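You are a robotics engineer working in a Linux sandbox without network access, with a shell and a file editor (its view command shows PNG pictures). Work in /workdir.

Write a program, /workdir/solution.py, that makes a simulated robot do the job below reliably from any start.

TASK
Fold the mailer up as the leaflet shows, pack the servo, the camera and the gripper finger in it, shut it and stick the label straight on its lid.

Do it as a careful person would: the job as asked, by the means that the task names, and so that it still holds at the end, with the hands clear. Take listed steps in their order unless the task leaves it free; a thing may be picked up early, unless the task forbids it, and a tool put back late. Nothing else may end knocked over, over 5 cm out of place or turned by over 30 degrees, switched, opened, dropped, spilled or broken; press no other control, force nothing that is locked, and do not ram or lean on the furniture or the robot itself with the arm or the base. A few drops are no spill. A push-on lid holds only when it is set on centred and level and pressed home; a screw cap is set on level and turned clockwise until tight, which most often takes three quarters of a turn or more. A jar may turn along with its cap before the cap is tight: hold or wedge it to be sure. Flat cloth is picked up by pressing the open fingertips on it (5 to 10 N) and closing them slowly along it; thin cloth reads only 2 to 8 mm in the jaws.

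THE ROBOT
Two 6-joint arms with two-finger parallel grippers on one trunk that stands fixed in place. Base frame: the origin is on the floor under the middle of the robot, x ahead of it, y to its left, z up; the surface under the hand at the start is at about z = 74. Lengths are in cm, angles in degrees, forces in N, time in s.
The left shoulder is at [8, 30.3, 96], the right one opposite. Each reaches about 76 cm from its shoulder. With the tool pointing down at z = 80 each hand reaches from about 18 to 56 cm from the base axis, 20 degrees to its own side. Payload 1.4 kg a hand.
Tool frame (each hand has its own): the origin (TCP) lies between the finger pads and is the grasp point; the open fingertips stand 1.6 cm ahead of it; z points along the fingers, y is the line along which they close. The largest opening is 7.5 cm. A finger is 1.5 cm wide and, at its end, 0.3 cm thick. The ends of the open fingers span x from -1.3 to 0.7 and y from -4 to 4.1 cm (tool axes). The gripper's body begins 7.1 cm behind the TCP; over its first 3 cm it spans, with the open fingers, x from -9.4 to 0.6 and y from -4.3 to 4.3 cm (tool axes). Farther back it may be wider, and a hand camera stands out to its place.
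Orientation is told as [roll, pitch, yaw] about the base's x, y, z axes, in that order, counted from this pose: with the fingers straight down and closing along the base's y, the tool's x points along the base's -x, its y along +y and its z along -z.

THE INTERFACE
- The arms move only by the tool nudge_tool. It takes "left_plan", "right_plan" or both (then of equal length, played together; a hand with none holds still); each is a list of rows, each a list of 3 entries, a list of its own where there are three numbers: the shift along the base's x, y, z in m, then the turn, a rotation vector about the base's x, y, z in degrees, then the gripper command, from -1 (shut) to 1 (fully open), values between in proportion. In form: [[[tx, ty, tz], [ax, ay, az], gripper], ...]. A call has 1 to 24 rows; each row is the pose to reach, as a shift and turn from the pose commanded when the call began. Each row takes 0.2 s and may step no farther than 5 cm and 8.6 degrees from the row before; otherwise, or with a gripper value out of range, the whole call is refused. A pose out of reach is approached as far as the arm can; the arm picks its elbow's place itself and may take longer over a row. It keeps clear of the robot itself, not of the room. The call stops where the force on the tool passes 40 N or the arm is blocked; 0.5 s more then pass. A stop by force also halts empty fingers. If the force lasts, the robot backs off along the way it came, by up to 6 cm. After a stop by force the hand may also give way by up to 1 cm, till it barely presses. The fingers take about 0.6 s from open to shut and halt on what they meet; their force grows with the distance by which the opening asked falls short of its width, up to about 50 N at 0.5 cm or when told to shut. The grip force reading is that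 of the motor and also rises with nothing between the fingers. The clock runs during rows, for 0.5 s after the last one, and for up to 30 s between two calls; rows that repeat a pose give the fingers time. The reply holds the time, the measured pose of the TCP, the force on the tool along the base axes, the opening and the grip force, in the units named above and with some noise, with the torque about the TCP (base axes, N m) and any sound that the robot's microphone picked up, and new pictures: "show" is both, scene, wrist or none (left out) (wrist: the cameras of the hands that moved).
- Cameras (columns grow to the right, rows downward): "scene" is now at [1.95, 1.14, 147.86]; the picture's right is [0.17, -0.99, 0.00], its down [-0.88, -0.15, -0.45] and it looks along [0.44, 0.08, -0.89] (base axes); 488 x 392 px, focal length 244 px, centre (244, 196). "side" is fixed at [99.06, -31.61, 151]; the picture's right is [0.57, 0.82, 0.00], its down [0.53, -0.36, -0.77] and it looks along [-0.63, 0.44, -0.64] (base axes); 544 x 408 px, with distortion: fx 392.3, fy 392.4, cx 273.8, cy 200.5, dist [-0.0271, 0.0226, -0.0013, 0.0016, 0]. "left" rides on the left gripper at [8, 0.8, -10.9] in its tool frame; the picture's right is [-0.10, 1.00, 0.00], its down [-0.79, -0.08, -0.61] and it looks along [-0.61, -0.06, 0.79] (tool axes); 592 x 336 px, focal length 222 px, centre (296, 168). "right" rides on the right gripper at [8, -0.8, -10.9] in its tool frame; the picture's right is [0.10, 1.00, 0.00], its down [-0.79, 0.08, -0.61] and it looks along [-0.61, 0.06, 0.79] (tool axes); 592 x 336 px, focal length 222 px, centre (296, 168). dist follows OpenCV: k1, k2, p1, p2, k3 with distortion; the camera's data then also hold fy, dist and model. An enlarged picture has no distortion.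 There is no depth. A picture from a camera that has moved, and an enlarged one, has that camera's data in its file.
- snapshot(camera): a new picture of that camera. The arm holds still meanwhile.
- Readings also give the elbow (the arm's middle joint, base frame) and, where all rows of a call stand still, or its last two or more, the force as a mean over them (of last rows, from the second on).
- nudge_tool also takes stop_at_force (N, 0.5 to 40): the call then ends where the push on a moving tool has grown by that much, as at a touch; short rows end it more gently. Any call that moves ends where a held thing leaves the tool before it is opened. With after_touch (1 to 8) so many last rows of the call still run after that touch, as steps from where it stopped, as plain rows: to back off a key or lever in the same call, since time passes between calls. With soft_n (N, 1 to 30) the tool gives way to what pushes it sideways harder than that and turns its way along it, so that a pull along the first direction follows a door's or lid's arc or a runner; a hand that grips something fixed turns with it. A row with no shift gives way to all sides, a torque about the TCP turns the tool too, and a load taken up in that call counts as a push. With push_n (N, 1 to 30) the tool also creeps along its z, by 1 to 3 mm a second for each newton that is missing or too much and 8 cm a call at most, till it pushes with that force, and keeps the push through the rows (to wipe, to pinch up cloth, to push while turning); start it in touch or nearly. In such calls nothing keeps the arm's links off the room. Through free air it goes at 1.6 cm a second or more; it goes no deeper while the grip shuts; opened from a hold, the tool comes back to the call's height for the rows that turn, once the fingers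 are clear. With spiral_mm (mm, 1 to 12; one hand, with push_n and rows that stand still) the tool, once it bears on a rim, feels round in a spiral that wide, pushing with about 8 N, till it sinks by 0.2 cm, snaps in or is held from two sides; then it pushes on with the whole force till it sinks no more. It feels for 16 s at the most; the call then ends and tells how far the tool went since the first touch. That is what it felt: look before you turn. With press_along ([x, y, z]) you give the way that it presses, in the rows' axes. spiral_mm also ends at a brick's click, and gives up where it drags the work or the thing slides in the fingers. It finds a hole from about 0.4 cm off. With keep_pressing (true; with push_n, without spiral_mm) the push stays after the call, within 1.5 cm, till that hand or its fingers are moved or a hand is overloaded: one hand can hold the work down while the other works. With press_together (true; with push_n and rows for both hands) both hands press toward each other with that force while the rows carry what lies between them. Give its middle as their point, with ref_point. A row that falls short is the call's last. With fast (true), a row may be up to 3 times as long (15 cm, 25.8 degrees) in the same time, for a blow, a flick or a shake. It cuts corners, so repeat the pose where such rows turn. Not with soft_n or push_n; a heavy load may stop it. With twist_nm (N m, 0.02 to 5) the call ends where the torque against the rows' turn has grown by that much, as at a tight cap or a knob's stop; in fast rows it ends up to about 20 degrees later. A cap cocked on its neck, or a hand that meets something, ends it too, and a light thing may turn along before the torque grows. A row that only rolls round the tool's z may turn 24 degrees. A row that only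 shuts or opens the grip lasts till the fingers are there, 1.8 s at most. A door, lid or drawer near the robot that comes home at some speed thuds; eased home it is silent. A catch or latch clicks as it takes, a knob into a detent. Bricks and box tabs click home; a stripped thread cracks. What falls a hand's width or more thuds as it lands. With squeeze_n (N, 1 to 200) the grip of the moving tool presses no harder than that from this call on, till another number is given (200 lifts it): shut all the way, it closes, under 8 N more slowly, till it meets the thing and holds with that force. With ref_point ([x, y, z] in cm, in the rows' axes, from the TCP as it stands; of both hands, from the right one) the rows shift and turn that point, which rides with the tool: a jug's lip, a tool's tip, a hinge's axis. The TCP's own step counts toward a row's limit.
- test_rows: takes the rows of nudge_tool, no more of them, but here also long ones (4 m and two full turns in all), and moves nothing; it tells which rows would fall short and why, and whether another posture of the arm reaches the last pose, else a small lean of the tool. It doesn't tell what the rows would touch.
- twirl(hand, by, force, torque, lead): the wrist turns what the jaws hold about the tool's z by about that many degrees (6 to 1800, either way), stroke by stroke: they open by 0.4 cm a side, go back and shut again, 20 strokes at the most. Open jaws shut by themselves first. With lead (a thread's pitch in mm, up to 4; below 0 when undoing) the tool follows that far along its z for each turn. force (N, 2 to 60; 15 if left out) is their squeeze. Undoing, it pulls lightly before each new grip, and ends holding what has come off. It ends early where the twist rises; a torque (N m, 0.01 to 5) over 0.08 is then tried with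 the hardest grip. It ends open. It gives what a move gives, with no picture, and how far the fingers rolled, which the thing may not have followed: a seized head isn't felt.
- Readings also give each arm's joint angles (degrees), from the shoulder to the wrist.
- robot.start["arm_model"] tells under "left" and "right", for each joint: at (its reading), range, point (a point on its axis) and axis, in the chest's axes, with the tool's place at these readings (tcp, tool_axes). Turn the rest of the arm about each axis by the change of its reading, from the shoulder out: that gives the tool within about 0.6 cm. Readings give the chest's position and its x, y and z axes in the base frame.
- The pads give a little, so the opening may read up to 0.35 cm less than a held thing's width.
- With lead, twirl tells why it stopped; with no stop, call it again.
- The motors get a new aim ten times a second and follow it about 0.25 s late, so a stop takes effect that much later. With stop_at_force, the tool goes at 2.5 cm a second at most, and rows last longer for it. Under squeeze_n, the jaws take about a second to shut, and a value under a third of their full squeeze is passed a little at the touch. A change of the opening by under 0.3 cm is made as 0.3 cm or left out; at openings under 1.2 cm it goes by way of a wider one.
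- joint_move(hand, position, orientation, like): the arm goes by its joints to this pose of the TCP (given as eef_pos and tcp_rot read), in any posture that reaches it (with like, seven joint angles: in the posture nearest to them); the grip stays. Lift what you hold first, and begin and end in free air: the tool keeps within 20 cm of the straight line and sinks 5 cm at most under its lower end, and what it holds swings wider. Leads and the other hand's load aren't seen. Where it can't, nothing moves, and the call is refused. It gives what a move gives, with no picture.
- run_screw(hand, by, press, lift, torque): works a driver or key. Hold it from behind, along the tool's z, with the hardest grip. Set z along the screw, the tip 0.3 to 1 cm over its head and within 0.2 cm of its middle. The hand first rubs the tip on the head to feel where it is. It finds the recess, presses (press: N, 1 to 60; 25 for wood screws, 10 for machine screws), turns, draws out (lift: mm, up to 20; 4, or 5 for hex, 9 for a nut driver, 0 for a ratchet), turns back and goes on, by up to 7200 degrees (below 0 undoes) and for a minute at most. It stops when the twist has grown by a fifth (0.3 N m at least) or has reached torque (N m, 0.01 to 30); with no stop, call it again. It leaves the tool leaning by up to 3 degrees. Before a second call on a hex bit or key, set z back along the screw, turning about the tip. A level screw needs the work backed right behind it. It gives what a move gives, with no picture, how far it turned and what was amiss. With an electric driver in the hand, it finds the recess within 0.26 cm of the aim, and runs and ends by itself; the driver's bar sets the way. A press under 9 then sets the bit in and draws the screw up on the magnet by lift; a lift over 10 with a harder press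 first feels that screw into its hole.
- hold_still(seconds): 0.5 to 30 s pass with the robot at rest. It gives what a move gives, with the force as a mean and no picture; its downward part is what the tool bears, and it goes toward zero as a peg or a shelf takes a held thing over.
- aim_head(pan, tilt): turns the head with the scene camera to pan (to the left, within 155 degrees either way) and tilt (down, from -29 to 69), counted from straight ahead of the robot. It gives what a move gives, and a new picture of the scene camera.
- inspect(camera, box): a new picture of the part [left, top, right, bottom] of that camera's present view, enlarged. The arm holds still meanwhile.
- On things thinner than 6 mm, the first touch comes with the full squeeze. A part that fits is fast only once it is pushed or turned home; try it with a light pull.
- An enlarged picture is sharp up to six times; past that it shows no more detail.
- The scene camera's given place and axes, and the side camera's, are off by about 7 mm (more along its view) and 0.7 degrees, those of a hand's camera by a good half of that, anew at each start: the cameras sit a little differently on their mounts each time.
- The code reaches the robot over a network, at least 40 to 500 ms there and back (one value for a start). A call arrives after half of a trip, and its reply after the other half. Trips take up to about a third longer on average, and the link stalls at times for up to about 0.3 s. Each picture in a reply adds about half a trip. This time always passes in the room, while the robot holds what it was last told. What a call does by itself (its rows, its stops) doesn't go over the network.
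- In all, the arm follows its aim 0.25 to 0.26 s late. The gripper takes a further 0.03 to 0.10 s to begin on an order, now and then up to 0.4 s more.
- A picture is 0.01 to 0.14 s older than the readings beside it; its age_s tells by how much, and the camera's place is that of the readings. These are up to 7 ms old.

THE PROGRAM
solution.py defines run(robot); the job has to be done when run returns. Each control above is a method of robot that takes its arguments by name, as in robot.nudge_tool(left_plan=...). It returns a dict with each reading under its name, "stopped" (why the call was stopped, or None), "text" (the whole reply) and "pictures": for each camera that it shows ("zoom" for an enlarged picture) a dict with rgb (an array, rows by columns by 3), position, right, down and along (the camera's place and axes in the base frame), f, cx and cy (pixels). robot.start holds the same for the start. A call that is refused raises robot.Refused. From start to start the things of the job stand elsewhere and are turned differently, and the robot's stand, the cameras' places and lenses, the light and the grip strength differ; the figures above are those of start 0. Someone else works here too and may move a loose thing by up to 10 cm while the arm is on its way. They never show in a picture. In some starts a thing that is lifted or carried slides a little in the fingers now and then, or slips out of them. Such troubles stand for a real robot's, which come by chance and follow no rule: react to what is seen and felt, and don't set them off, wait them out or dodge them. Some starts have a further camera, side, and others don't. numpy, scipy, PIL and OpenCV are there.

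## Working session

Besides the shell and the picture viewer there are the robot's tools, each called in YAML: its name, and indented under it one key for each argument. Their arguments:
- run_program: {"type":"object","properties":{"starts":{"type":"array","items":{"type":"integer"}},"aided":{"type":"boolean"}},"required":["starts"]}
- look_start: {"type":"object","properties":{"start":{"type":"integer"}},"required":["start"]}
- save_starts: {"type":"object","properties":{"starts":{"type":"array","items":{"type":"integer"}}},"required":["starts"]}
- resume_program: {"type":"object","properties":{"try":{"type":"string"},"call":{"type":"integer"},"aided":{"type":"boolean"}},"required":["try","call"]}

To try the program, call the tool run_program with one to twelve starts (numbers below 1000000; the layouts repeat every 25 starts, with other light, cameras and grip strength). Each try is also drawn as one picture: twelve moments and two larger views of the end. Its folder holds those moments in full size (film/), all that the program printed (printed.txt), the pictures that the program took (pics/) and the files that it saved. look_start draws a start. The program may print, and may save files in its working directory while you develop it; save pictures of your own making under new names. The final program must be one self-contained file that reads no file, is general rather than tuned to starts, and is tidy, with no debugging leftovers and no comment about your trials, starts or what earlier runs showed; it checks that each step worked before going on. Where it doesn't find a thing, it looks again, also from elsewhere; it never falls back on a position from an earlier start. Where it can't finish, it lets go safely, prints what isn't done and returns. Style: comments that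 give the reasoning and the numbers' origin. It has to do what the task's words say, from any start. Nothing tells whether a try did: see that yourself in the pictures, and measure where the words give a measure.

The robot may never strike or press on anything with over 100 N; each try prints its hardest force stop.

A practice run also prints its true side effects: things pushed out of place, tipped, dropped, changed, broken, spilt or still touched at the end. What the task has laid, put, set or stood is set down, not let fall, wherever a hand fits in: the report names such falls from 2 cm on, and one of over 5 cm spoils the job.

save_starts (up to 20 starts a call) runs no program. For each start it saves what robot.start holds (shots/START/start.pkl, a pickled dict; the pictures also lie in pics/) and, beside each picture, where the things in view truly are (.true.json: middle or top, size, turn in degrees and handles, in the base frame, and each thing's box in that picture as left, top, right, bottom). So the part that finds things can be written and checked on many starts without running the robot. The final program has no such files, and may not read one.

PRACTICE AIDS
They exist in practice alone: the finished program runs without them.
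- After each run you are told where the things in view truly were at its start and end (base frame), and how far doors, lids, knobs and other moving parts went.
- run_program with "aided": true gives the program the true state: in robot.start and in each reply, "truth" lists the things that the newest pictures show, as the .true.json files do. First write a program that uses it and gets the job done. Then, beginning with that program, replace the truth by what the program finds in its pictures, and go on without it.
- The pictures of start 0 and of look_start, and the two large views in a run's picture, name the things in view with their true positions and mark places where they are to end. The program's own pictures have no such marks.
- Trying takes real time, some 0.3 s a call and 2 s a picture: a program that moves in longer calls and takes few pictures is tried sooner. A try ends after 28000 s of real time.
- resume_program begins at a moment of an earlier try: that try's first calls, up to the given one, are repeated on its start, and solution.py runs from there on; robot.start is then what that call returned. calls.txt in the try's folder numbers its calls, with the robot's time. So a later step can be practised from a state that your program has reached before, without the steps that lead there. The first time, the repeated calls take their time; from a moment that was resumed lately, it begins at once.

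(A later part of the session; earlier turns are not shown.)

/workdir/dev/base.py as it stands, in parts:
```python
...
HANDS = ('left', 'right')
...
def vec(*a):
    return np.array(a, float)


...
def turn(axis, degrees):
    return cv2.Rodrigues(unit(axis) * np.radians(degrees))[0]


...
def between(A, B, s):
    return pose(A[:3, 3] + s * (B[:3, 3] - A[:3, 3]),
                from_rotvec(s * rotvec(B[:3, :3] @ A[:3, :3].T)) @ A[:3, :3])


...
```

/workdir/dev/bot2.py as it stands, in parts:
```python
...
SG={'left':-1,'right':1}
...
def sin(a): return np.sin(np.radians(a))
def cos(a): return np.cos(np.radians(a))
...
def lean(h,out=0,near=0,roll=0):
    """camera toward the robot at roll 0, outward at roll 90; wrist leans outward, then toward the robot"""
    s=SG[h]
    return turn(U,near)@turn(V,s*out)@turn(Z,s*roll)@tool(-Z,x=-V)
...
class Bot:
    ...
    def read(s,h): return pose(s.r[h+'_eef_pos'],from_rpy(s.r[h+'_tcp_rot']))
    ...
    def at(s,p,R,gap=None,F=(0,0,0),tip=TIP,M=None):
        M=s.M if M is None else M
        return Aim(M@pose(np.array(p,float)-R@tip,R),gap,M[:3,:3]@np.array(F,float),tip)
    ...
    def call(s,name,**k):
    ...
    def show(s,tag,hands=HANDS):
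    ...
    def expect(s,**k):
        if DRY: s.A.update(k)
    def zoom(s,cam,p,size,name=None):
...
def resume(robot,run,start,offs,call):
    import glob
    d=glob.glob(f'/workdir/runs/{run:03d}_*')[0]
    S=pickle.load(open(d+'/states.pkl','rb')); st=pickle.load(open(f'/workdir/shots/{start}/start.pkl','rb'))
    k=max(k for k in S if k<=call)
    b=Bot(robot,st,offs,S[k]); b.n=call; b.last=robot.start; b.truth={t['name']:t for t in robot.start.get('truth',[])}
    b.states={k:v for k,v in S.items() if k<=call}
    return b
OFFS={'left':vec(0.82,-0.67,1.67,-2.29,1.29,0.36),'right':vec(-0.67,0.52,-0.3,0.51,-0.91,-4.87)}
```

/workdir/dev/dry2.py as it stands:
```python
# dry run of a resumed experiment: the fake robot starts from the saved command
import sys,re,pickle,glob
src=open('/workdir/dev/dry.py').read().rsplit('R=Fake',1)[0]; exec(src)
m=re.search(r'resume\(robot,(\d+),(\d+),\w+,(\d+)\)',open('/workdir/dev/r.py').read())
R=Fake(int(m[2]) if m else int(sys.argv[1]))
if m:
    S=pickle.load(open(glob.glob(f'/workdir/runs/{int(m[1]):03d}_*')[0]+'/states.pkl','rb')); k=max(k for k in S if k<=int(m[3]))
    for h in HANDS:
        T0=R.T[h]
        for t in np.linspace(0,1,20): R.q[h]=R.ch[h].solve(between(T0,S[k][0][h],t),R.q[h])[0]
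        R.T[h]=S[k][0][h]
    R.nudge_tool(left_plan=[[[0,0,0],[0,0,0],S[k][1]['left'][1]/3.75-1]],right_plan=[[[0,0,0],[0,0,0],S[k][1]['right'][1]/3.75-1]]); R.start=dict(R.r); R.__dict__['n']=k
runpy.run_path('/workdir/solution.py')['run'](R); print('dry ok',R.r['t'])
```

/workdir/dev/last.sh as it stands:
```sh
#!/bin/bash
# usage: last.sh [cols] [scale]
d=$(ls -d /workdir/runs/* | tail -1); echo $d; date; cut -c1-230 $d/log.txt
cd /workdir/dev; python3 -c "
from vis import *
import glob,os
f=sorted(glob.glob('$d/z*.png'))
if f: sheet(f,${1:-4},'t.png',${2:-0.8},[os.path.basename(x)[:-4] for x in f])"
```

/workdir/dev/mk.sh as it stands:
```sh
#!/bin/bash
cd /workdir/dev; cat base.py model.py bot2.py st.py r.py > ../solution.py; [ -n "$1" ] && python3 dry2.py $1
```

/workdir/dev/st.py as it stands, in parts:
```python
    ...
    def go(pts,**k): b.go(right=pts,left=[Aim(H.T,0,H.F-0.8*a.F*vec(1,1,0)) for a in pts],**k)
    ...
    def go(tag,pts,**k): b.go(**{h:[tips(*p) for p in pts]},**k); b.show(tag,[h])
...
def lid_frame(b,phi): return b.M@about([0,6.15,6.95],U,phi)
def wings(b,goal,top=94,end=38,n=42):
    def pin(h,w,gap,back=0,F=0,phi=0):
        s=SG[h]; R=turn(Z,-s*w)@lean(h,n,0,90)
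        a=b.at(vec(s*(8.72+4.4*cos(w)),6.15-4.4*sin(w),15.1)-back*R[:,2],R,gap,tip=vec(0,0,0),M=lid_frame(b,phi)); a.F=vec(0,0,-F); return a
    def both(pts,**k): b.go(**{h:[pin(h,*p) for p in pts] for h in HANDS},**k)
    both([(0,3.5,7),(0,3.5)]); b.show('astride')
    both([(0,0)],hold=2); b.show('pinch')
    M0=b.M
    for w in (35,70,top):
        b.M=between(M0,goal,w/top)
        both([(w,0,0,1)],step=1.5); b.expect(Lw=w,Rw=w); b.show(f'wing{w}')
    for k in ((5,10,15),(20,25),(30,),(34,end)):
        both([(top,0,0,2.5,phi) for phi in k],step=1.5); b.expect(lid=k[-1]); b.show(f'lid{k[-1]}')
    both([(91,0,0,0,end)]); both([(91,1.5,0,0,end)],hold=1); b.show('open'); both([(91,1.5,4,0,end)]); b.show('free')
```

```bash
cd /workdir/dev && ./last.sh 2 1.1
```

```text
/workdir/runs/052_start9
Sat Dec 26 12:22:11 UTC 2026
168 astride  l[-13.2   5.9  14.9] e[-0.1 -0.3 -0.2] F[-0.  1.  0.] g3.46 r[13.1  6.  14.7] e[ 0.  -0.2 -0.4] F[-0. -1.  0.] g3.46 lid=-1 Lbe=89.5 Lo=89.6 Lt=90.5 Li=88.9 Ro=89.6 Rt=86.7 Ri=92.7 Rw=-1.3 M=[39.0, -0.4, 74.1],-89.0,0
169 pinch  l[-13.2   5.8  14.9] e[-0.1 -0.3 -0.2] F[-1.  1.  2.] g0.21 r[13.1  6.1 14.6] e[ 0.  -0.1 -0.5] F[ 1. -1.  0.] g0.21 Lbe=89.6 Lo=89.6 Lt=90.5 Li=88.9 Ro=89.6 Rt=86.7 Ri=92.7 Rw=1.1 M=[38.9, -0.4, 74.2],-88.0,0
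170 wing35  l[-12.4   2.7  14.7] e[-0.1 -0.9 -0.4] F[-1.  1.  3.] g0.21 r[12.5  3.4 14.7] e[ 0.1 -0.3 -0.4] F[-0.  1. -0.] g0.21 lid=3.9 Lbe=89.5 Lo=89.6 Lt=90.5 Li=88.9 Lw=32.4 Ro=89.6 Rt=86.7 Ri=92.7 Rw=36 M=[39.6, -0.5, 74.7],-
171 wing70  l[-10.3   1.3  14.7] e[-0.1 -0.7 -0.4] F[-2. -3.  2.] g0.21 r[10.4  1.9 14.8] e[ 0.1 -0.2 -0.3] F[ 1. -1.  1.] g0.21 lid=3.3 Lbe=89.5 Lo=89.6 Lt=90.5 Li=88.9 Lw=67.9 Ro=89.6 Rt=86.7 Ri=92.7 Rw=70.2 M=[41.8, -0.2, 74.6]
172 wing94  l[-8.4  1.3 14.8] e[ 0.  -0.5 -0.3] F[-1. -2.  2.] g0.21 r[ 8.6  1.6 14.7] e[ 0.2 -0.2 -0.4] F[ 2. -2.  1.] g0.21 lid=4.9 Lo=89.6 Lt=90.5 Li=88.9 Lw=92.4 Ro=89.6 Rt=86.7 Ri=92.7 Rw=93.8 M=[43.1, -0.2, 74.7],-90.0,5
173 lid15  l[-8.4 -0.6 13.4] e[-0.  -0.4 -0.3] F[-0. -0.  4.] g0.21 r[ 8.5 -0.5 13.5] e[ 0.1 -0.3 -0.2] F[0. 0. 1.] g0.21 lid=14 Lo=89.6 Lt=90.4 Li=89 Lw=93.5 Rfe=89.6 Ro=89.6 Rt=86.6 Ri=92.8 Rw=93 M=[43.8, 0.0, 74.1],-90.0,0
174 lid25  l[-8.4 -1.6 12. ] e[-0.  -0.3 -0.4] F[-0. -1.  4.] g0.21 r[ 8.6 -1.5 12.2] e[ 0.1 -0.3 -0.3] F[-0.  0.  4.] g0.21 Lfe=89.5 Lo=89.6 Lt=90.3 Li=89.1 Lw=94.1 Rfe=89.6 Ro=89.6 Rt=86.6 Ri=92.8 Rw=92.4 M=[44.0, 0.0, 74.1],-91
175 lid30  l[-8.4 -2.  11.4] e[-0.  -0.2 -0.4] F[-0. -1.  4.] g0.21 r[ 8.5 -2.  11.5] e[ 0.1 -0.2 -0.3] F[1. 2. 3.] g0.21 Lfe=89.5 Lo=89.6 Lt=90.3 Li=89.1 Lw=94.5 Rfe=89.6 Ro=89.6 Rt=86.6 Ri=92.8 Rw=92.4 M=[44.1, 0.0, 74.1],-91.0,
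176 lid38  l[-8.4 -2.6 10.2] e[ 0.  -0.3 -0.4] F[-2. -0.  4.] g0.21 r[ 8.6 -2.6 10.4] e[ 0.2 -0.2 -0.3] F[0. 1. 1.] g0.21 Lfe=89.5 Lo=89.6 Lt=90.3 Li=89.1 Lw=94.4 Rfe=89.6 Ro=89.6 Rt=86.5 Ri=92.8 Rw=92.1 M=[44.1, -0.1, 74.1],-91.0
178 open  l[-8.8 -2.6 10.3] e[-0.1 -0.2 -0.4] F[-0.  0.  1.] g1.52 r[ 8.9 -2.7 10.3] e[ 0.3 -0.3 -0.4] F[-0.  0.  2.] g1.52 Lfe=89.5 Lo=89.6 Lt=90.3 Li=89.1 Lw=84.3 Rfe=89.5 Ro=89.6 Rt=86.5 Ri=92.8 Rw=84.5 M=[43.9, -0.1, 74.1],-91
179 free  l[-9.2 -6.4 11. ] e[-0.7 -0.1 -0.3] F[-1.  0. -2.] g1.52 r[ 9.  -6.3 11.1] e[ 0.5 -0.  -0.3] F[-1.  2. -2.] g1.52 Lfe=89.5 Lo=89.6 Lt=90.3 Li=89.1 Lw=80.2 Rfe=89.5 Ro=89.6 Rt=86.5 Ri=92.8 Rw=80.1 M=[40.0, 0.0, 74.2],-90.
180 aside  l[-18.9  -8.1  16.9] e[ 0.1 -0.1 -0.1] F[ 0. -1.  0.] g2.02 r[19.1 -8.4 16.8] e[ 0.1 -0.4 -0.2] F[-0.  0. -2.] g2.01 Lfe=89.5 Lo=89.6 Lt=90.3 Li=89.1 Lw=53.2 Rfe=89.5 Ro=89.6 Rt=86.5 Ri=92.8 Rw=52 M=[38.8, -0.1, 74.1],-
181 pic 1 None Lfe=89.5 Lo=89.6 Lt=90.3 Li=89.1 Lw=53.2 Rfe=89.5 Ro=89.6 Rt=86.5 Ri=92.8 Rw=52 M=[38.8, -0.1, 74.1],-91.0,0
182 pic 2 None Lfe=89.5 Lo=89.6 Lt=90.3 Lw=53.2 Rfe=89.5 Rbe=89.6 Ro=89.6 Rt=86.5 Ri=92.8 Rw=52 M=[38.8, -0.1, 74.1],-91.0,0
```

View /workdir/dev/t.png

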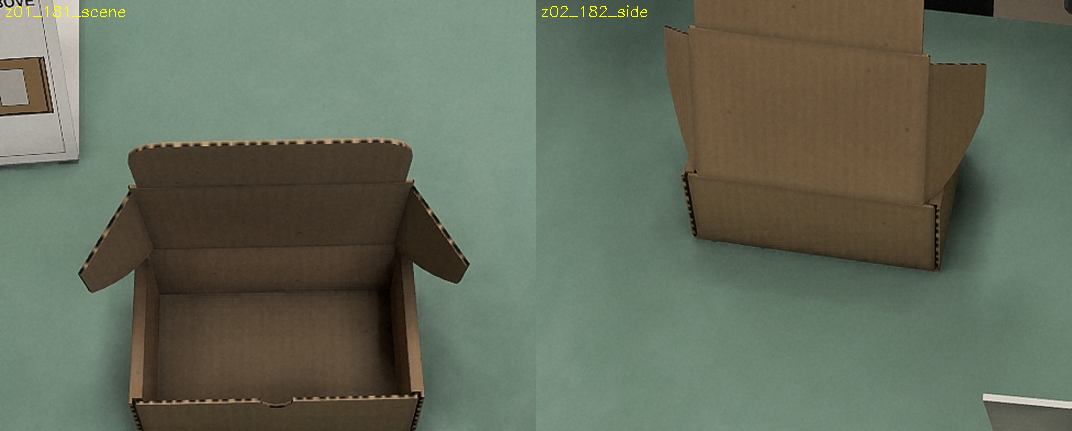

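```bash
cd /workdir/dev && python3 - <<'E'
s=open('st.py').read()
s=s[:s.index("def wings(b,goal")]+'''def wing_pin(b,h,w,gap,back=0,F=0,phi=0,n=42):
    s=SG[h]; R=turn(Z,-s*w)@lean(h,n,0,90)
    a=b.at(vec(s*(8.72+4.4*cos(w)),6.15-4.4*sin(w),15.1)-back*R[:,2],R,gap,tip=vec(0,0,0),M=lid_frame(b,phi)); a.F=vec(0,0,-F); return a
def wings(b,goal,top=94,end=38):
    def both(pts,**k): b.go(**{h:[wing_pin(b,h,*p) for p in pts] for h in HANDS},**k)
    both([(0,3.5,7),(0,3.5)]); b.show('astride')
    both([(0,0)],hold=2); b.show('pinch')
    M0=b.M
    for w in (35,70,top):
        b.M=between(M0,goal,w/top)
        both([(w,0,0,1)],step=1.5); b.expect(Lw=w,Rw=w); b.show(f'wing{w}')
    for k in ((5,10,15),(20,25),(30,),(34,end)):
        both([(top,0,0,2.5,phi) for phi in k],step=1.5); b.expect(lid=k[-1]); b.show(f'lid{k[-1]}')
def on_lid(b,phi,F=(0,0),off=0,s=7.5,u=-1.5):
    p=vec(u,6.15-s*sin(phi),6.95+s*cos(phi))+(0.4+off)*vec(0,cos(phi),sin(phi))
    return b.at(p,lean('left',30,0,90),0,[0,-F[0],-F[1]])
def handover(b,phi=38):
    b.go(left=wing_pin(b,'left',91,0,0,0,phi),right=wing_pin(b,'right',93,0,0,5,phi))
    b.go(left=wing_pin(b,'left',90,1.5,0,0,phi),hold=1); b.show('open')
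    b.go(left=wing_pin(b,'left',90,1.5,4,0,phi)); b.show('free')
    b.go(left=[b.at([-16,-7,15],lean('left',25,45,25),0),b.at([-14,4,17],lean('left',35,5,80),0),on_lid(b,phi,off=3)]); b.show('over')
    b.go(left=on_lid(b,phi+2,(1.5,3.5)),step=0.7); b.show('on')
    b.go(left=on_lid(b,phi+3,(2,5)),right=wing_pin(b,'right',91,0,0,0,phi+2),step=0.7)
    b.go(right=wing_pin(b,'right',90,1.5,0,0,phi+2),hold=1); b.show('open')
    b.go(right=wing_pin(b,'right',90,1.5,4,0,phi+2)); b.show('free')
    b.go(left=on_lid(b,48,(2,6)),step=0.7); b.expect(lid=48); b.show('lid48')
def flap(b,phi=48,top=100):
    h='right'
    vc,zc=6.15-11.94*sin(phi),6.95+11.94*cos(phi)
    def pin(t,gap,back=0,F=0):
        R=lean(h,25,t,90)
        return b.at(vec(4,vc-4.3*sin(t),zc+4.3*cos(t))-back*R[:,2],R,gap,[0,F/3,-F],vec(0,0,0))
    b.go(right=[b.at([15,-11,15],lean(h,25,50,30),4.5),b.at([10,-12,21],lean(h,25,phi,80),4.5),pin(phi,4.5,5.5),pin(phi,4.5)]); b.show('astride',[h])
    b.go(right=pin(phi,0),hold=2); b.show('pinch',[h])
    for t in (70,85,top):
        b.go(right=[pin(x,0,0,1.5) for x in np.linspace(t-12,t,3)],step=1.5); b.expect(tuck=t-phi); b.show(f'flap{t}')
    r=phi+25
    b.go(right=[pin(x,0) for x in np.linspace(top,r,4)[1:]],step=1.5); b.expect(tuck=25); b.show('back',[h])
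    b.go(right=pin(r,2.5),hold=1); b.go(right=pin(r,2.5,5)); b.show('free')
def sweep(b,phi=48,t0=25):
    h='right'
    def P(t,phi,N=0,off=0,r=4.3):
        th=phi+t; n=vec(0,-cos(th),-sin(th))
        p=vec(3,6.15-11.94*sin(phi)-r*sin(th),6.95+11.94*cos(phi)+r*cos(th))-(0.45+off)*n
        return b.at(p,lean(h,20,np.interp(th,[80,150],[30,48]),90),0,N*n)
    b.go(right=[b.at([3,-11,20],lean(h,22,50,90),0),P(t0,phi,off=2.5)]); b.show('over',[h])
    for t,N,Fl in ((45,4,(1,3)),(65,6,(1,2)),(85,6,(3,4)),(100,6,(4,5)),(116,6,(5,6))):
        b.go(right=[P(x,phi,N) for x in (t-8,t)],left=on_lid(b,phi,Fl),step=1); b.expect(tuck=t); b.show(f'tuck{t}')
    for ph,t,r in ((56,116,4),(63,114,3.4),(70,110,2.6)):
        b.go(right=P(t,ph,6,r=r),left=on_lid(b,ph,(4,8)),step=0.7); b.expect(lid=ph,tuck=t); b.show(f'lid{ph}')
    b.go(right=P(100,70,0,off=4,r=1.5),left=on_lid(b,71,(1,6)),step=1.5); b.show('off')
    for ph,F in ((80,8),(88,10),(90,15),(90,22)):
        b.go(left=on_lid(b,ph,(0,F)),step=0.7,hold=1); b.expect(lid=ph,tuck=180-ph); b.show(f'shut{ph}')
    b.go(left=[on_lid(b,90),on_lid(b,90,off=5)],dF=5); b.show('up')
'''
open('st.py','w').write(s)
E
cat > r.py <<'E'
def run(robot):
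    b=resume(robot,52,9,OFFS,176)
    b.expect(F=90,B=90,Lo=90,Ro=90,Lt=90,Rt=90,Li=90,Ri=90,lid=38)
    handover(b)
    b.zoom('side',[0,3,8],40)
    flap(b)
    b.zoom('side',[0,3,8],40)
    sweep(b)
    b.go(**{h:b.at([SG[h]*19,-4,15],lean(h,20,20,70),2) for h in HANDS}); b.show('aside')
    b.zoom('scene',[0,3,6],40); b.call('hold_still',seconds=10); b.show('wait'); b.zoom('side',[0,3,6],40)
E
./mk.sh; CLEAR=1 python3 dry2.py 9 2>&1 | tail -72
```

```text
open l ['fb-tuck 0.7', 'fb-Lw 0.3'] [ 47.  33. 148. -76. 136.  10.]
open r ['fa-tuck 0.6', 'fa-Rw 0.1', 'fb-Rw 0.1'] [ 48.  33. 147. -74. 139.  13.]
free l [] [ 53.  28. 154. -76. 142.  13.]
free r ['fa-tuck 0.6', 'fa-Rw 0.1', 'fb-Rw 0.1'] [ 48.  33. 147. -74. 139.  13.]
over l [] [ 29.  46.  59.  60.  64. -58.]
over r ['fa-tuck 0.6', 'fa-Rw 0.1', 'fb-Rw 0.1'] [ 48.  33. 147. -74. 139.  13.]
on l ['fb-lid 0.5'] [ 30.  40.  73.  50.  64. -56.]
on r ['fa-tuck 0.6', 'fa-Rw 0.1', 'fb-Rw 0.1'] [ 48.  33. 147. -74. 139.  13.]
open l ['fb-lid 0.4'] [ 30.  40.  74.  50.  64. -56.]
open r ['fa-Rw 0.5'] [ 47.  36. 148. -82. 137.   9.]
free l ['fb-lid 0.4'] [ 30.  40.  74.  50.  64. -56.]
free r ['w4-beam 0.5'] [ 54.  32. 154. -83. 143.  11.]
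lid48 l [] [ 31.  39.  77.  48.  65. -55.]
lid48 r ['w4-beam 0.5'] [ 54.  32. 154. -83. 143.  11.]
NEAR 186 (1.3, 'body', 'fb')
astride r [] [ 50.   4. 135. -10. 104. -58.]
pinch r ['fa-tuck 0.0', 'fb-tuck 0.0'] [ 50.   4. 135. -10. 104. -58.]
flap70 l [] [ 31.  39.  77.  48.  65. -55.]
flap70 r ['fa-tuck 0.0', 'fb-tuck 0.0'] [ 56.  16. 151. -57. 118. -71.]
Traceback (most recent call last):
  File "/workdir/dev/dry2.py", line 13, in <module>
    runpy.run_path('/workdir/solution.py')['run'](R); print('dry ok',R.r['t'])
    ~~~~~~~~~~~~~~~~~~~~~~~~~~~~~~~~~~~~~~~~~~~~~^^^
  File "/workdir/solution.py", line 476, in run
    flap(b)
    ~~~~^^^
  File "/workdir/solution.py", line 452, in flap
    b.go(right=[pin(x,0,0,1.5) for x in np.linspace(t-12,t,3)],step=1.5); b.expect(tuck=t-phi); b.show(f'flap{t}')
    ~~~~^^^^^^^^^^^^^^^^^^^^^^^^^^^^^^^^^^^^^^^^^^^^^^^^^^^^^^^^^^^^^^^^
  File "/workdir/solution.py", line 192, in go
    C,q[h],play[h]=s.command(h,mid.T,mid.F,mid.tip,q[h],play[h])
                   ~~~~~~~~~^^^^^^^^^^^^^^^^^^^^^^^^^^^^^^^^^^^^
  File "/workdir/solution.py", line 172, in command
    if e>0.1: raise RuntimeError(f'unreachable {h} {apply(inv(s.M)@T,TIP)} {q} {e:.2f}')
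              ^^^^^^^^^^^^^^^^^^^^^^^^^^^^^^^^^^^^^^^^^^^^^^^^^^^^^^^^^^^^^^^^^^^^^^^^^^
RuntimeError: unreachable right [ 3.32 -5.56 15.19] [ 58.45  38.18 153.08 -88.   123.26 -84.87] 3.29
```

```bash
cd /workdir/dev && python3 - <<'E'
s=open('st.py').read()
s=s.replace("def flap(b,phi=48,top=100):","def flap(b,phi=42,top=78):").replace("for t in (70,85,top):","for t in (60,top):").replace("r=phi+25","r=phi+16").replace("b.expect(tuck=25)","b.expect(tuck=16)")
s=s.replace("    b.go(left=on_lid(b,48,(2,6)),step=0.7); b.expect(lid=48); b.show('lid48')\n","    b.expect(lid=42)\n")
s=s.replace("def sweep(b,phi=48,t0=25):","def sweep(b,phi=44,t0=16):")
s=s.replace("((45,4,(1,3)),(65,6,(1,2)),","((30,4,(1,3)),(45,6,(1,2)),(65,6,(1,2)),")
s=s.replace("wing_pin(b,'right',90,1.5,4,0,phi+2)","wing_pin(b,'right',90,1.5,3.3,0,phi+2,34)").replace("wing_pin(b,'left',90,1.5,4,0,phi)","wing_pin(b,'left',90,1.5,3.3,0,phi,34)")
s=s.replace("[b.at([15,-11,15],lean(h,25,50,30),4.5),b.at([10,-12,21],lean(h,25,phi,80),4.5)","[b.at([14,-8,14],lean(h,25,50,20),4.5),b.at([15,-10,21],lean(h,25,phi,80),4.5)")
open('st.py','w').write(s)
E
./mk.sh; CLEAR=1 python3 dry2.py 9 2>&1 | tail -52
```

```text
astride r [] [ 46.   4. 127.   2.  98. -57.]
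NEAR 186 (2.6, 'body', 'fb')
pinch r ['fa-tuck 0.0', 'fb-tuck 0.0'] [ 46.   4. 127.   2.  98. -57.]
flap60 l [] [ 30.  40.  74.  50.  64. -56.]
flap60 r ['fa-tuck 0.0', 'fb-tuck 0.0'] [ 52.   7. 143. -31. 111. -65.]
flap78 l [] [ 30.  40.  74.  50.  64. -56.]
flap78 r ['fa-tuck 0.0', 'fb-tuck 0.0'] [ 56.  25. 152. -74. 120. -78.]
back r ['fa-tuck 0.0', 'fb-tuck 0.0'] [ 52.   6. 142. -27. 110. -64.]
NEAR 190 (2.9, 'fb', 'fb')
free l [] [ 30.  40.  74.  50.  64. -56.]
free r [] [ 56.  -7. 147. -18. 113. -62.]
NEAR 192 (1.6, 'body', 'fb')
over r [] [ 46.   9. 108.  28.  96. -51.]
tuck30 l ['fb-lid 0.6'] [ 31.  39.  75.  49.  65. -56.]
tuck30 r ['fa-tuck 0.6'] [ 48.   8. 116.  21.  97. -50.]
tuck45 l ['fb-lid 0.6'] [ 31.  39.  75.  49.  65. -56.]
tuck45 r [] [ 49.   8. 120.  15.  99. -50.]
tuck65 l ['fb-lid 0.6'] [ 31.  39.  75.  49.  65. -56.]
tuck65 r [] [ 51.   8. 127.   5. 103. -51.]
tuck85 l ['fb-lid 0.6'] [ 31.  39.  75.  49.  65. -56.]
tuck85 r [] [ 52.  11. 132.  -6. 107. -53.]
tuck100 l ['fb-lid 0.6'] [ 31.  39.  75.  49.  65. -56.]
tuck100 r [] [ 52.  13. 134. -14. 109. -55.]
NEAR 198 (2.2, 'body', 'body')
tuck116 l ['fb-lid 0.6'] [ 31.  39.  75.  49.  65. -56.]
tuck116 r [] [ 51.  16. 135. -19. 109. -57.]
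NEAR 199 (2.2, 'body', 'body')
lid56 l [] [ 31.  38.  81.  45.  65. -55.]
lid56 r [] [ 52.  19. 137. -24. 110. -56.]
NEAR 200 (1.8, 'body', 'fb')
lid63 l [] [ 32.  37.  84.  43.  65. -55.]
lid63 r [] [ 53.  20. 138. -26. 110. -55.]
NEAR 201 (1.6, 'body', 'fb')
lid70 l [] [ 32.  37.  86.  40.  65. -54.]
lid70 r [] [ 53.  21. 139. -27. 111. -55.]
off l [] [ 32.  37.  86.  40.  65. -54.]
off r [] [ 60.  13. 143. -21. 116. -50.]
shut80 l [] [ 32.  37.  89.  37.  65. -54.]
shut80 r [] [ 60.  13. 143. -21. 116. -50.]
shut88 l [] [ 32.  38.  90.  35.  65. -54.]
shut88 r [] [ 60.  13. 143. -21. 116. -50.]
shut90 l [] [ 32.  38.  90.  35.  65. -54.]
shut90 r [] [ 60.  13. 143. -21. 116. -50.]
shut90 l [] [ 32.  38.  90.  35.  65. -54.]
shut90 r [] [ 60.  13. 143. -21. 116. -50.]
up l [] [ 32.  34.  85.  44.  65. -54.]
up r [] [ 60.  13. 143. -21. 116. -50.]
aside l [] [ 17.   3. 121.  31.  76. -54.]
aside r [] [ 17.   3. 121.  31.  76. -54.]
wait l [] [ 17.   3. 121.  31.  76. -54.]
wait r [] [ 17.   3. 121.  31.  76. -54.]
dry ok 46.3
```

resume_program:
  try: "052_start9"
  call: 176
  aided: true

```text
start 9: the program ran to its end; ended at 366 s after 37 calls; force stops 0; side effects: none; picture: runs/053_start9/film.png
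truly, at the start (base frame, cm): mailer middle [41.5, -2.2, 74.1], turned -100.0 degrees; servo middle [28.5, 40.4, 74.9], turned 28.0 degrees; mailer inside top [41.9, -2.3, 74.3], turned -100.0 degrees; camera middle [27.8, 25.1, 74.9], turned 112.0 degrees; gripper finger middle [45.3, 44.8, 74.9], turned 16.0 degrees; label middle [33.0, -38.2, 81.5], turned -105.0 degrees; mailer left front ear middle [34.4, 11.6, 74.1], turned to -0.0 degrees (shut 90.0, open 0.0); label feeder middle [37.1, -39.3, 77.7], turned -105.0 degrees; mailer left inner wall middle [45.2, 18.1, 74.1], turned to 0.0 degrees (shut 90.0, open 0.0); mailer left wall top middle [44.5, 14.5, 74.1], turned to 0.0 degrees (shut 90.0, open 0.0); mailer left outer wall middle [43.9, 10.8, 74.1], turned to 0.0 degrees (shut 90.0, open 0.0); mailer front wall middle [32.1, -0.5, 74.1], turned to 0.0 degrees (shut 90.0, open 0.0); mailer left back ear middle [53.0, 8.2, 74.1], turned to 0.0 degrees (shut 90.0, open 0.0); mailer right inner wall middle [37.8, -22.5, 74.1], turned to 0.0 degrees (shut 90.0, open 0.0); mailer right wall top middle [38.5, -18.9, 74.1], turned to 0.0 degrees (shut 90.0, open 0.0); mailer back wall middle [50.9, -3.9, 74.1], turned to -0.0 degrees (shut 90.0, open 0.0)
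truly, at the end (base frame, cm): mailer middle [33.1, -2.7, 74.1], turned -60.0 degrees; servo middle [28.5, 40.4, 74.9], turned 28.0 degrees; mailer inside top [33.4, -2.5, 74.3], turned -60.0 degrees; camera middle [27.8, 25.1, 74.9], turned 112.0 degrees; gripper finger middle [45.3, 44.8, 74.9], turned 16.0 degrees; label middle [33.0, -38.2, 81.5], turned -105.0 degrees; mailer right lid wing middle [40.5, -10.4, 86.2], turned to 48.8 degrees (shut 90.0, open 0.0); mailer right wall top middle [37.9, -11.0, 81.0], turned to 86.5 degrees (shut 90.0, open 0.0); mailer right outer wall middle [38.1, -11.2, 77.6], turned to 89.6 degrees (shut 90.0, open 0.0); mailer right inner wall middle [37.7, -10.6, 77.6], turned to 92.9 degrees (shut 90.0, open 0.0); mailer left lid wing middle [30.0, 7.3, 86.2], turned to 53.1 degrees (shut 90.0, open 0.0); mailer right back ear middle [40.8, -9.3, 77.4], turned to 89.6 degrees (shut 90.0, open 0.0); mailer tuck flap middle [34.6, -1.8, 95.4], turned to -0.6 degrees (shut 90.0, open 0.0); mailer lid middle [36.8, -0.6, 86.7], turned to 15.7 degrees (shut 90.0, open 0.0); mailer left back ear middle [31.2, 7.2, 77.4], turned to 89.6 degrees (shut 90.0, open 0.0); mailer left wall top middle [28.3, 5.5, 81.0], turned to 90.2 degrees (shut 90.0, open 0.0)
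truly, parts that move: mailer left front ear turns from 90 (shut) to 0 (open) degrees: -0 at the start, -0 to 89.5 on the way, 89.5 at the end; mailer left inner wall turns from 90 (shut) to 0 (open) degrees: 0 at the start, 0 to 89.2 on the way, 89.2 at the end; mailer left wall top turns from 90 (shut) to 0 (open) degrees: 0 at the start, 0 to 90.5 on the way, 90.2 at the end; mailer left outer wall turns from 90 (shut) to 0 (open) degrees: 0 at the start, 0 to 89.6 on the way, 89.6 at the end; mailer front wall turns from 90 (shut) to 0 (open) degrees: 0 at the start, 0 to 89.6 on the way, 89.6 at the end; mailer left back ear turns from 90 (shut) to 0 (open) degrees: 0 at the start, 0 to 89.6 on the way, 89.6 at the end; mailer right inner wall turns from 90 (shut) to 0 (open) degrees: 0 at the start, 0 to 92.9 on the way, 92.9 at the end; mailer right wall top turns from 90 (shut) to 0 (open) degrees: 0 at the start, 0 to 86.7 on the way, 86.5 at the end
```

```bash
cd /workdir/dev && ./last.sh 2 1.1 | sed -E 's/ (L|R)(fe|be|o|t|i)=[0-9.]+//g'
```

```text
/workdir/runs/053_start9
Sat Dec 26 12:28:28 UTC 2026
178 open  l[-8.8 -2.6 10.2] e[-0.1 -0.2 -0.4] F[-0.  0.  0.] g1.51 r[ 8.6 -2.6 10.2] e[ 0.1 -0.3 -0.4] F[-0.  0.  5.] g0.21 Lw=87.5 Rw=91.7 M=[44.0, 0.0, 74.2],-91.
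179 free  l[-8.8 -5.7 11.3] e[-0.1 -0.2 -0.3] F[ 1.  1. -1.] g1.51 r[ 8.6 -2.6 10.2] e[ 0.1 -0.3 -0.4] F[0. 1. 5.] g0.21 lid=37.4 Lw=87.5 Rw=91.7 M=[44.0, 0.0, 74.2],-91.0,
180 over  l[-1.3  3.9 14.6] e[ 0.2 -0.3 -0.4] F[-0. -2. -1.] g0.00 r[ 8.6 -2.6 10.2] e[ 0.1 -0.3 -0.4] F[-1.  1.  4.] g0.21 F=89.5 lid=37.4 Lw=87.5 Rw=91.6 M=[44.0, 0.0, 74.2],-91.0,0
181 on  l[-2.   1.8 12.5] e[-0.5  0.2 -0.4] F[0. 4. 3.] g0.00 r[ 8.6 -2.7 10.2] e[ 0.1 -0.3 -0.5] F[-1.  0.  4.] g0.21 F=89.5 lid=37.4 Lw=87.5 Rw=91.6 M=[44.0, -0.1, 74.1],-91.0,0
183 open  l[-2.4  0.4 11.8] e[-0.9 -1.1 -1. ] F[-0.  1.  1.] g0.00 r[ 8.8 -2.9  9.9] e[ 0.1 -0.4 -0.5] F[-1. -1.  1.] g1.51 B=91.1 lid=32 Lw=86.5 Rw=86.6 M=[41.5, 0.2, 74.2],-85.0,0
184 free  l[-2.5  0.1 11.8] e[-1.  -1.4 -1.1] F[-0.  1.  1.] g0.00 r[ 8.8 -5.9 11.2] e[ 0.1 -0.2 -0.1] F[ 0.  1. -2.] g1.51 B=91.1 lid=29.7 Lw=86.1 Rw=85.6 M=[41.0, 0.2, 74.1],-84.0,0
185 pic 1 None lid=29.7 Lw=86.1 Rw=85.6 M=[41.0, 0.2, 74.1],-84.0,0
186 astride  r[ 4.  -5.2 18.3] e[ 0.  -0.4 -0.8] F[ 1. -1. -1.] g4.51 B=91.1 lid=21.1 tuck=-0.6 Lw=80.4 Rw=80.2 M=[40.0, 0.1, 74.1],-82.0,0
187 pinch  r[ 4.  -5.1 18.3] e[-0.  -0.4 -0.7] F[-0. -1.  1.] g0.00 B=91.1 lid=20.9 tuck=-0.6 Lw=80.2 Rw=80.1 M=[40.0, 0.1, 74.1],-82.0,0
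188 flap60  l[-2.6 -0.1 11.6] e[-1.1 -1.7 -1.3] F[-1.  1.  1.] g0.00 r[ 4.6 -6.1 16.6] e[ 0.6 -0.6 -1.3] F[-1.  1.  2.] g0.00 B=91.1 lid=20.7 tuck=-0.6 Lw=80.1 Rw=80 M=[39.9, 0.0, 74.1],-82
189 flap78  l[-2.6 -0.1 11.6] e[-1.1 -1.7 -1.3] F[-0.  2.  2.] g0.00 r[ 4.4 -6.4 15.4] e[ 0.4 -0.4 -1.3] F[-1.  0.  0.] g0.00 F=89.5 B=91.1 lid=20.6 tuck=-0.6 Lw=80 Rw=79.9 M=[39.8, 0.0, 74.1],-81.
190 back  r[ 3.9 -5.7 18.1] e[-0.1 -0.3 -0. ] F[-1.  0. -1.] g0.00 B=91.1 lid=20.4 tuck=-0.6 Lw=79.9 Rw=79.9 M=[39.8, 0.0, 74.1],-81.0,0
192 free  l[-2.6 -0.2 11.6] e[-1.1 -1.7 -1.3] F[-1.  1.  2.] g0.00 r[ 6.1 -9.5 20.5] e[ 0.  -0.2  0. ] F[-1.  1. -1.] g2.50 B=91.1 lid=20.2 tuck=-0.6 Lw=79.7 Rw=79.7 M=[39.7, 0.0, 74.1],-8
193 pic 2 None B=91.1 lid=20.2 tuck=-0.6 Lw=79.7 Rw=79.7 M=[39.7, 0.0, 74.2],-81.0,0
194 over  r[ 3.2 -4.6 19.9] e[ 0.2 -0.2 -0.4] F[ 2. -3. -2.] g0.00 B=91.1 lid=20 tuck=-0.6 Lw=79.5 Rw=79.7 M=[39.7, 0.0, 74.1],-81.0,0
195 tuck30  l[-2.4 -0.1 11.1] e[-0.9 -1.4 -1.5] F[ 1.  1. -0.] g0.00 r[ 4.2 -8.3 15. ] e[ 1.2 -2.1 -2.2] F[-0.  0.  1.] g0.00 B=91.1 lid=20 tuck=-0.6 Lw=79.6 Rw=79.7 M=[39.6, 0.0, 74.1],-81
196 tuck45  l[-2.2 -0.1 11.1] e[-0.7 -1.3 -1.5] F[-0. -0. -0.] g0.00 r[ 4.7 -8.8 13.4] e[ 1.7 -2.4 -2.7] F[ 1. -1.  0.] g0.00 F=89.5 B=91.1 lid=19.9 tuck=-0.6 Lw=79.4 Rw=79.6 M=[39.5, 0.0, 74.1],-8
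197 tuck65  l[-2.2 -0.1 11.1] e[-0.7 -1.3 -1.5] F[-0. -0.  0.] g0.00 r[ 4.8 -7.9 11.8] e[ 1.8 -1.6 -2.8] F[-1.  0.  0.] g0.00 F=89.5 B=91 lid=19.6 tuck=-0.6 Lw=79.3 Rw=79.5 M=[39.5, 0.0, 74.1],-81.
198 tuck85  l[-2.5 -1.2 11. ] e[-1.  -2.4 -1.6] F[0. 1. 1.] g0.00 r[ 4.4 -6.3 11.3] e[ 1.4 -0.5 -1.9] F[ 0. -1.  2.] g0.00 F=89.5 B=91 lid=19.6 tuck=-0.6 Lw=79.2 Rw=79.4 M=[38.6, -0.1, 74.1],-79.0,
199 tuck100  l[-2.8 -2.1 10.7] e[-1.3 -3.3 -1.9] F[ 0.  2. -0.] g0.00 r[ 4.  -4.9 11.5] e[ 1.   0.2 -0.8] F[-0.  0.  2.] g0.00 B=91 lid=19.6 tuck=-0.6 Lw=79.2 Rw=79.4 M=[37.8, -0.1, 74.1],-
200 tuck116  l[-3.1 -3.1 10.5] e[-1.6 -4.3 -2.1] F[0. 1. 0.] g0.00 r[ 3.7 -3.1 11.8] e[0.7 0.9 0.2] F[ 0. -1.  0.] g0.00 B=91 lid=19.6 tuck=-0.6 Lw=79.2 Rw=79.4 M=[36.9, -0.2, 74.1],-75.0,0
201 lid56  l[-3.3 -3.4  9. ] e[-1.8 -3.6 -2.5] F[1. 2. 1.] g0.00 r[ 3.6 -3.5 10.9] e[0.6 1.3 1.2] F[0. 0. 1.] g0.00 B=91.1 lid=22 Lw=81 Rw=80.6 M=[36.2, -0.4, 74.1],-74.0,0
202 lid63  l[-3.4 -4.2  8. ] e[-1.9 -3.8 -2.7] F[-1.  1.  0.] g0.00 r[ 3.5 -3.6 10.5] e[0.5 1.5 1.5] F[ 1. -1.  1.] g0.00 B=91.1 lid=20.8 Lw=80.2 Rw=80.1 M=[35.2, -0.7, 74.2],-72.0
203 lid70  l[-3.5 -4.7  7.2] e[-2.  -3.9 -2.7] F[0. 2. 0.] g0.00 r[ 3.4 -3.8 10. ] e[0.4 1.7 1.6] F[-0.  0.  2.] g0.00 B=91.1 lid=19.6 Lw=79.3 Rw=79.5 M=[34.6, -1.1, 74.1],-69.0,0
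204 off  l[-3.1 -3.5  7. ] e[-1.6 -2.7 -2.7] F[ 0. -1. -0.] g0.00 r[  3.1 -10.   10.2] e[ 0.1 -0.2 -0.1] F[-1.  1. -1.] g0.00 F=89.5 B=91.1 lid=19.5 tuck=-0.6 Lw=79.2 Rw=79.4 M=[34.5, -1.2
205 shut80  l[-3.3 -3.1  6. ] e[-1.8 -2.  -2.6] F[-0.  0.  0.] g0.00 r[  3.1 -10.   10.2] e[ 0.1 -0.3 -0.1] F[-0.  0. -0.] g0.00 F=89.5 B=91.1 lid=19.5 tuck=-0.6 Lw=79.2 Rw=79.4 M=[34.5, -
206 shut88  l[-4. -4.  4.] e[-2.5 -2.7 -3.6] F[-1.  0.  1.] g0.00 r[  3.1 -10.   10.2] e[ 0.1 -0.3 -0.1] F[ 0.  1. -0.] g0.00 F=89.6 B=91.1 lid=19.8 Rw=79.5 M=[34.1, -1.3, 74.1],-68
207 shut90  l[-5.  -5.1  2.1] e[-3.5 -3.7 -5.2] F[-1.  0.  1.] g0.00 r[  3.1 -10.   10.2] e[ 0.1 -0.3 -0.1] F[-1.  1. -1.] g0.00 F=89.6 B=91.1 lid=20.5 Rw=79.9 M=[33.2, -1.6, 74.1],
208 shut90  l[-7.  -7.2  0.1] e[-5.5 -5.9 -7.2] F[1. 2. 0.] g0.00 r[  3.1 -10.   10.2] e[ 0.1 -0.3 -0.1] F[-0.  1. -0.] g0.00 F=89.6 B=91.1 lid=20.9 tuck=-0.6 Rw=80 M=[31.6, -2.0, 74.1],-66
209 up  l[-1.7 -1.6 11.7] e[-0.2 -0.2 -0.6] F[-0. -1. -1.] g0.00 r[  3.1 -10.   10.2] e[ 0.1 -0.3 -0.1] F[-1.  2. -1.] g0.00 F=89.6 B=91.1 lid=20.8 tuck=-0.6 Rw=80 M=[31.6, -2.0, 74.1],-66
210 aside  l[-19.   -4.   14.9] e[ 0.  -0.  -0.1] F[ 1.  2. -0.] g2.00 r[19.2 -4.5 14.4] e[ 0.2 -0.5 -0.6] F[-1. -2.  0.] g2.00 lid=15.7 tuck=-0.6 Lw=53.1 Rw=48.8 M=[33.1, -2.7, 7
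211 pic 3 None lid=15.7 tuck=-0.6 Lw=53.1 Rw=48.8 M=[33.1, -2.7, 74.1],-60.0,0
212 wait  l[-19.   -4.1  14.8] e[ 0.  -0.1 -0.2] F[1. 1. 0.] g2.00 r[19.2 -4.4 14.4] e[ 0.2 -0.4 -0.6] F[ 0. -1. -0.] g2.00 lid=15.7 tuck=-0.6 Lw=53.1 Rw=48.8 M=[33.1, -2.7, 74.1],
213 pic 4 None lid=15.7 tuck=-0.6 Lw=53.1 Rw=48.8 M=[33.1, -2.7, 74.1],-60.0,0
```

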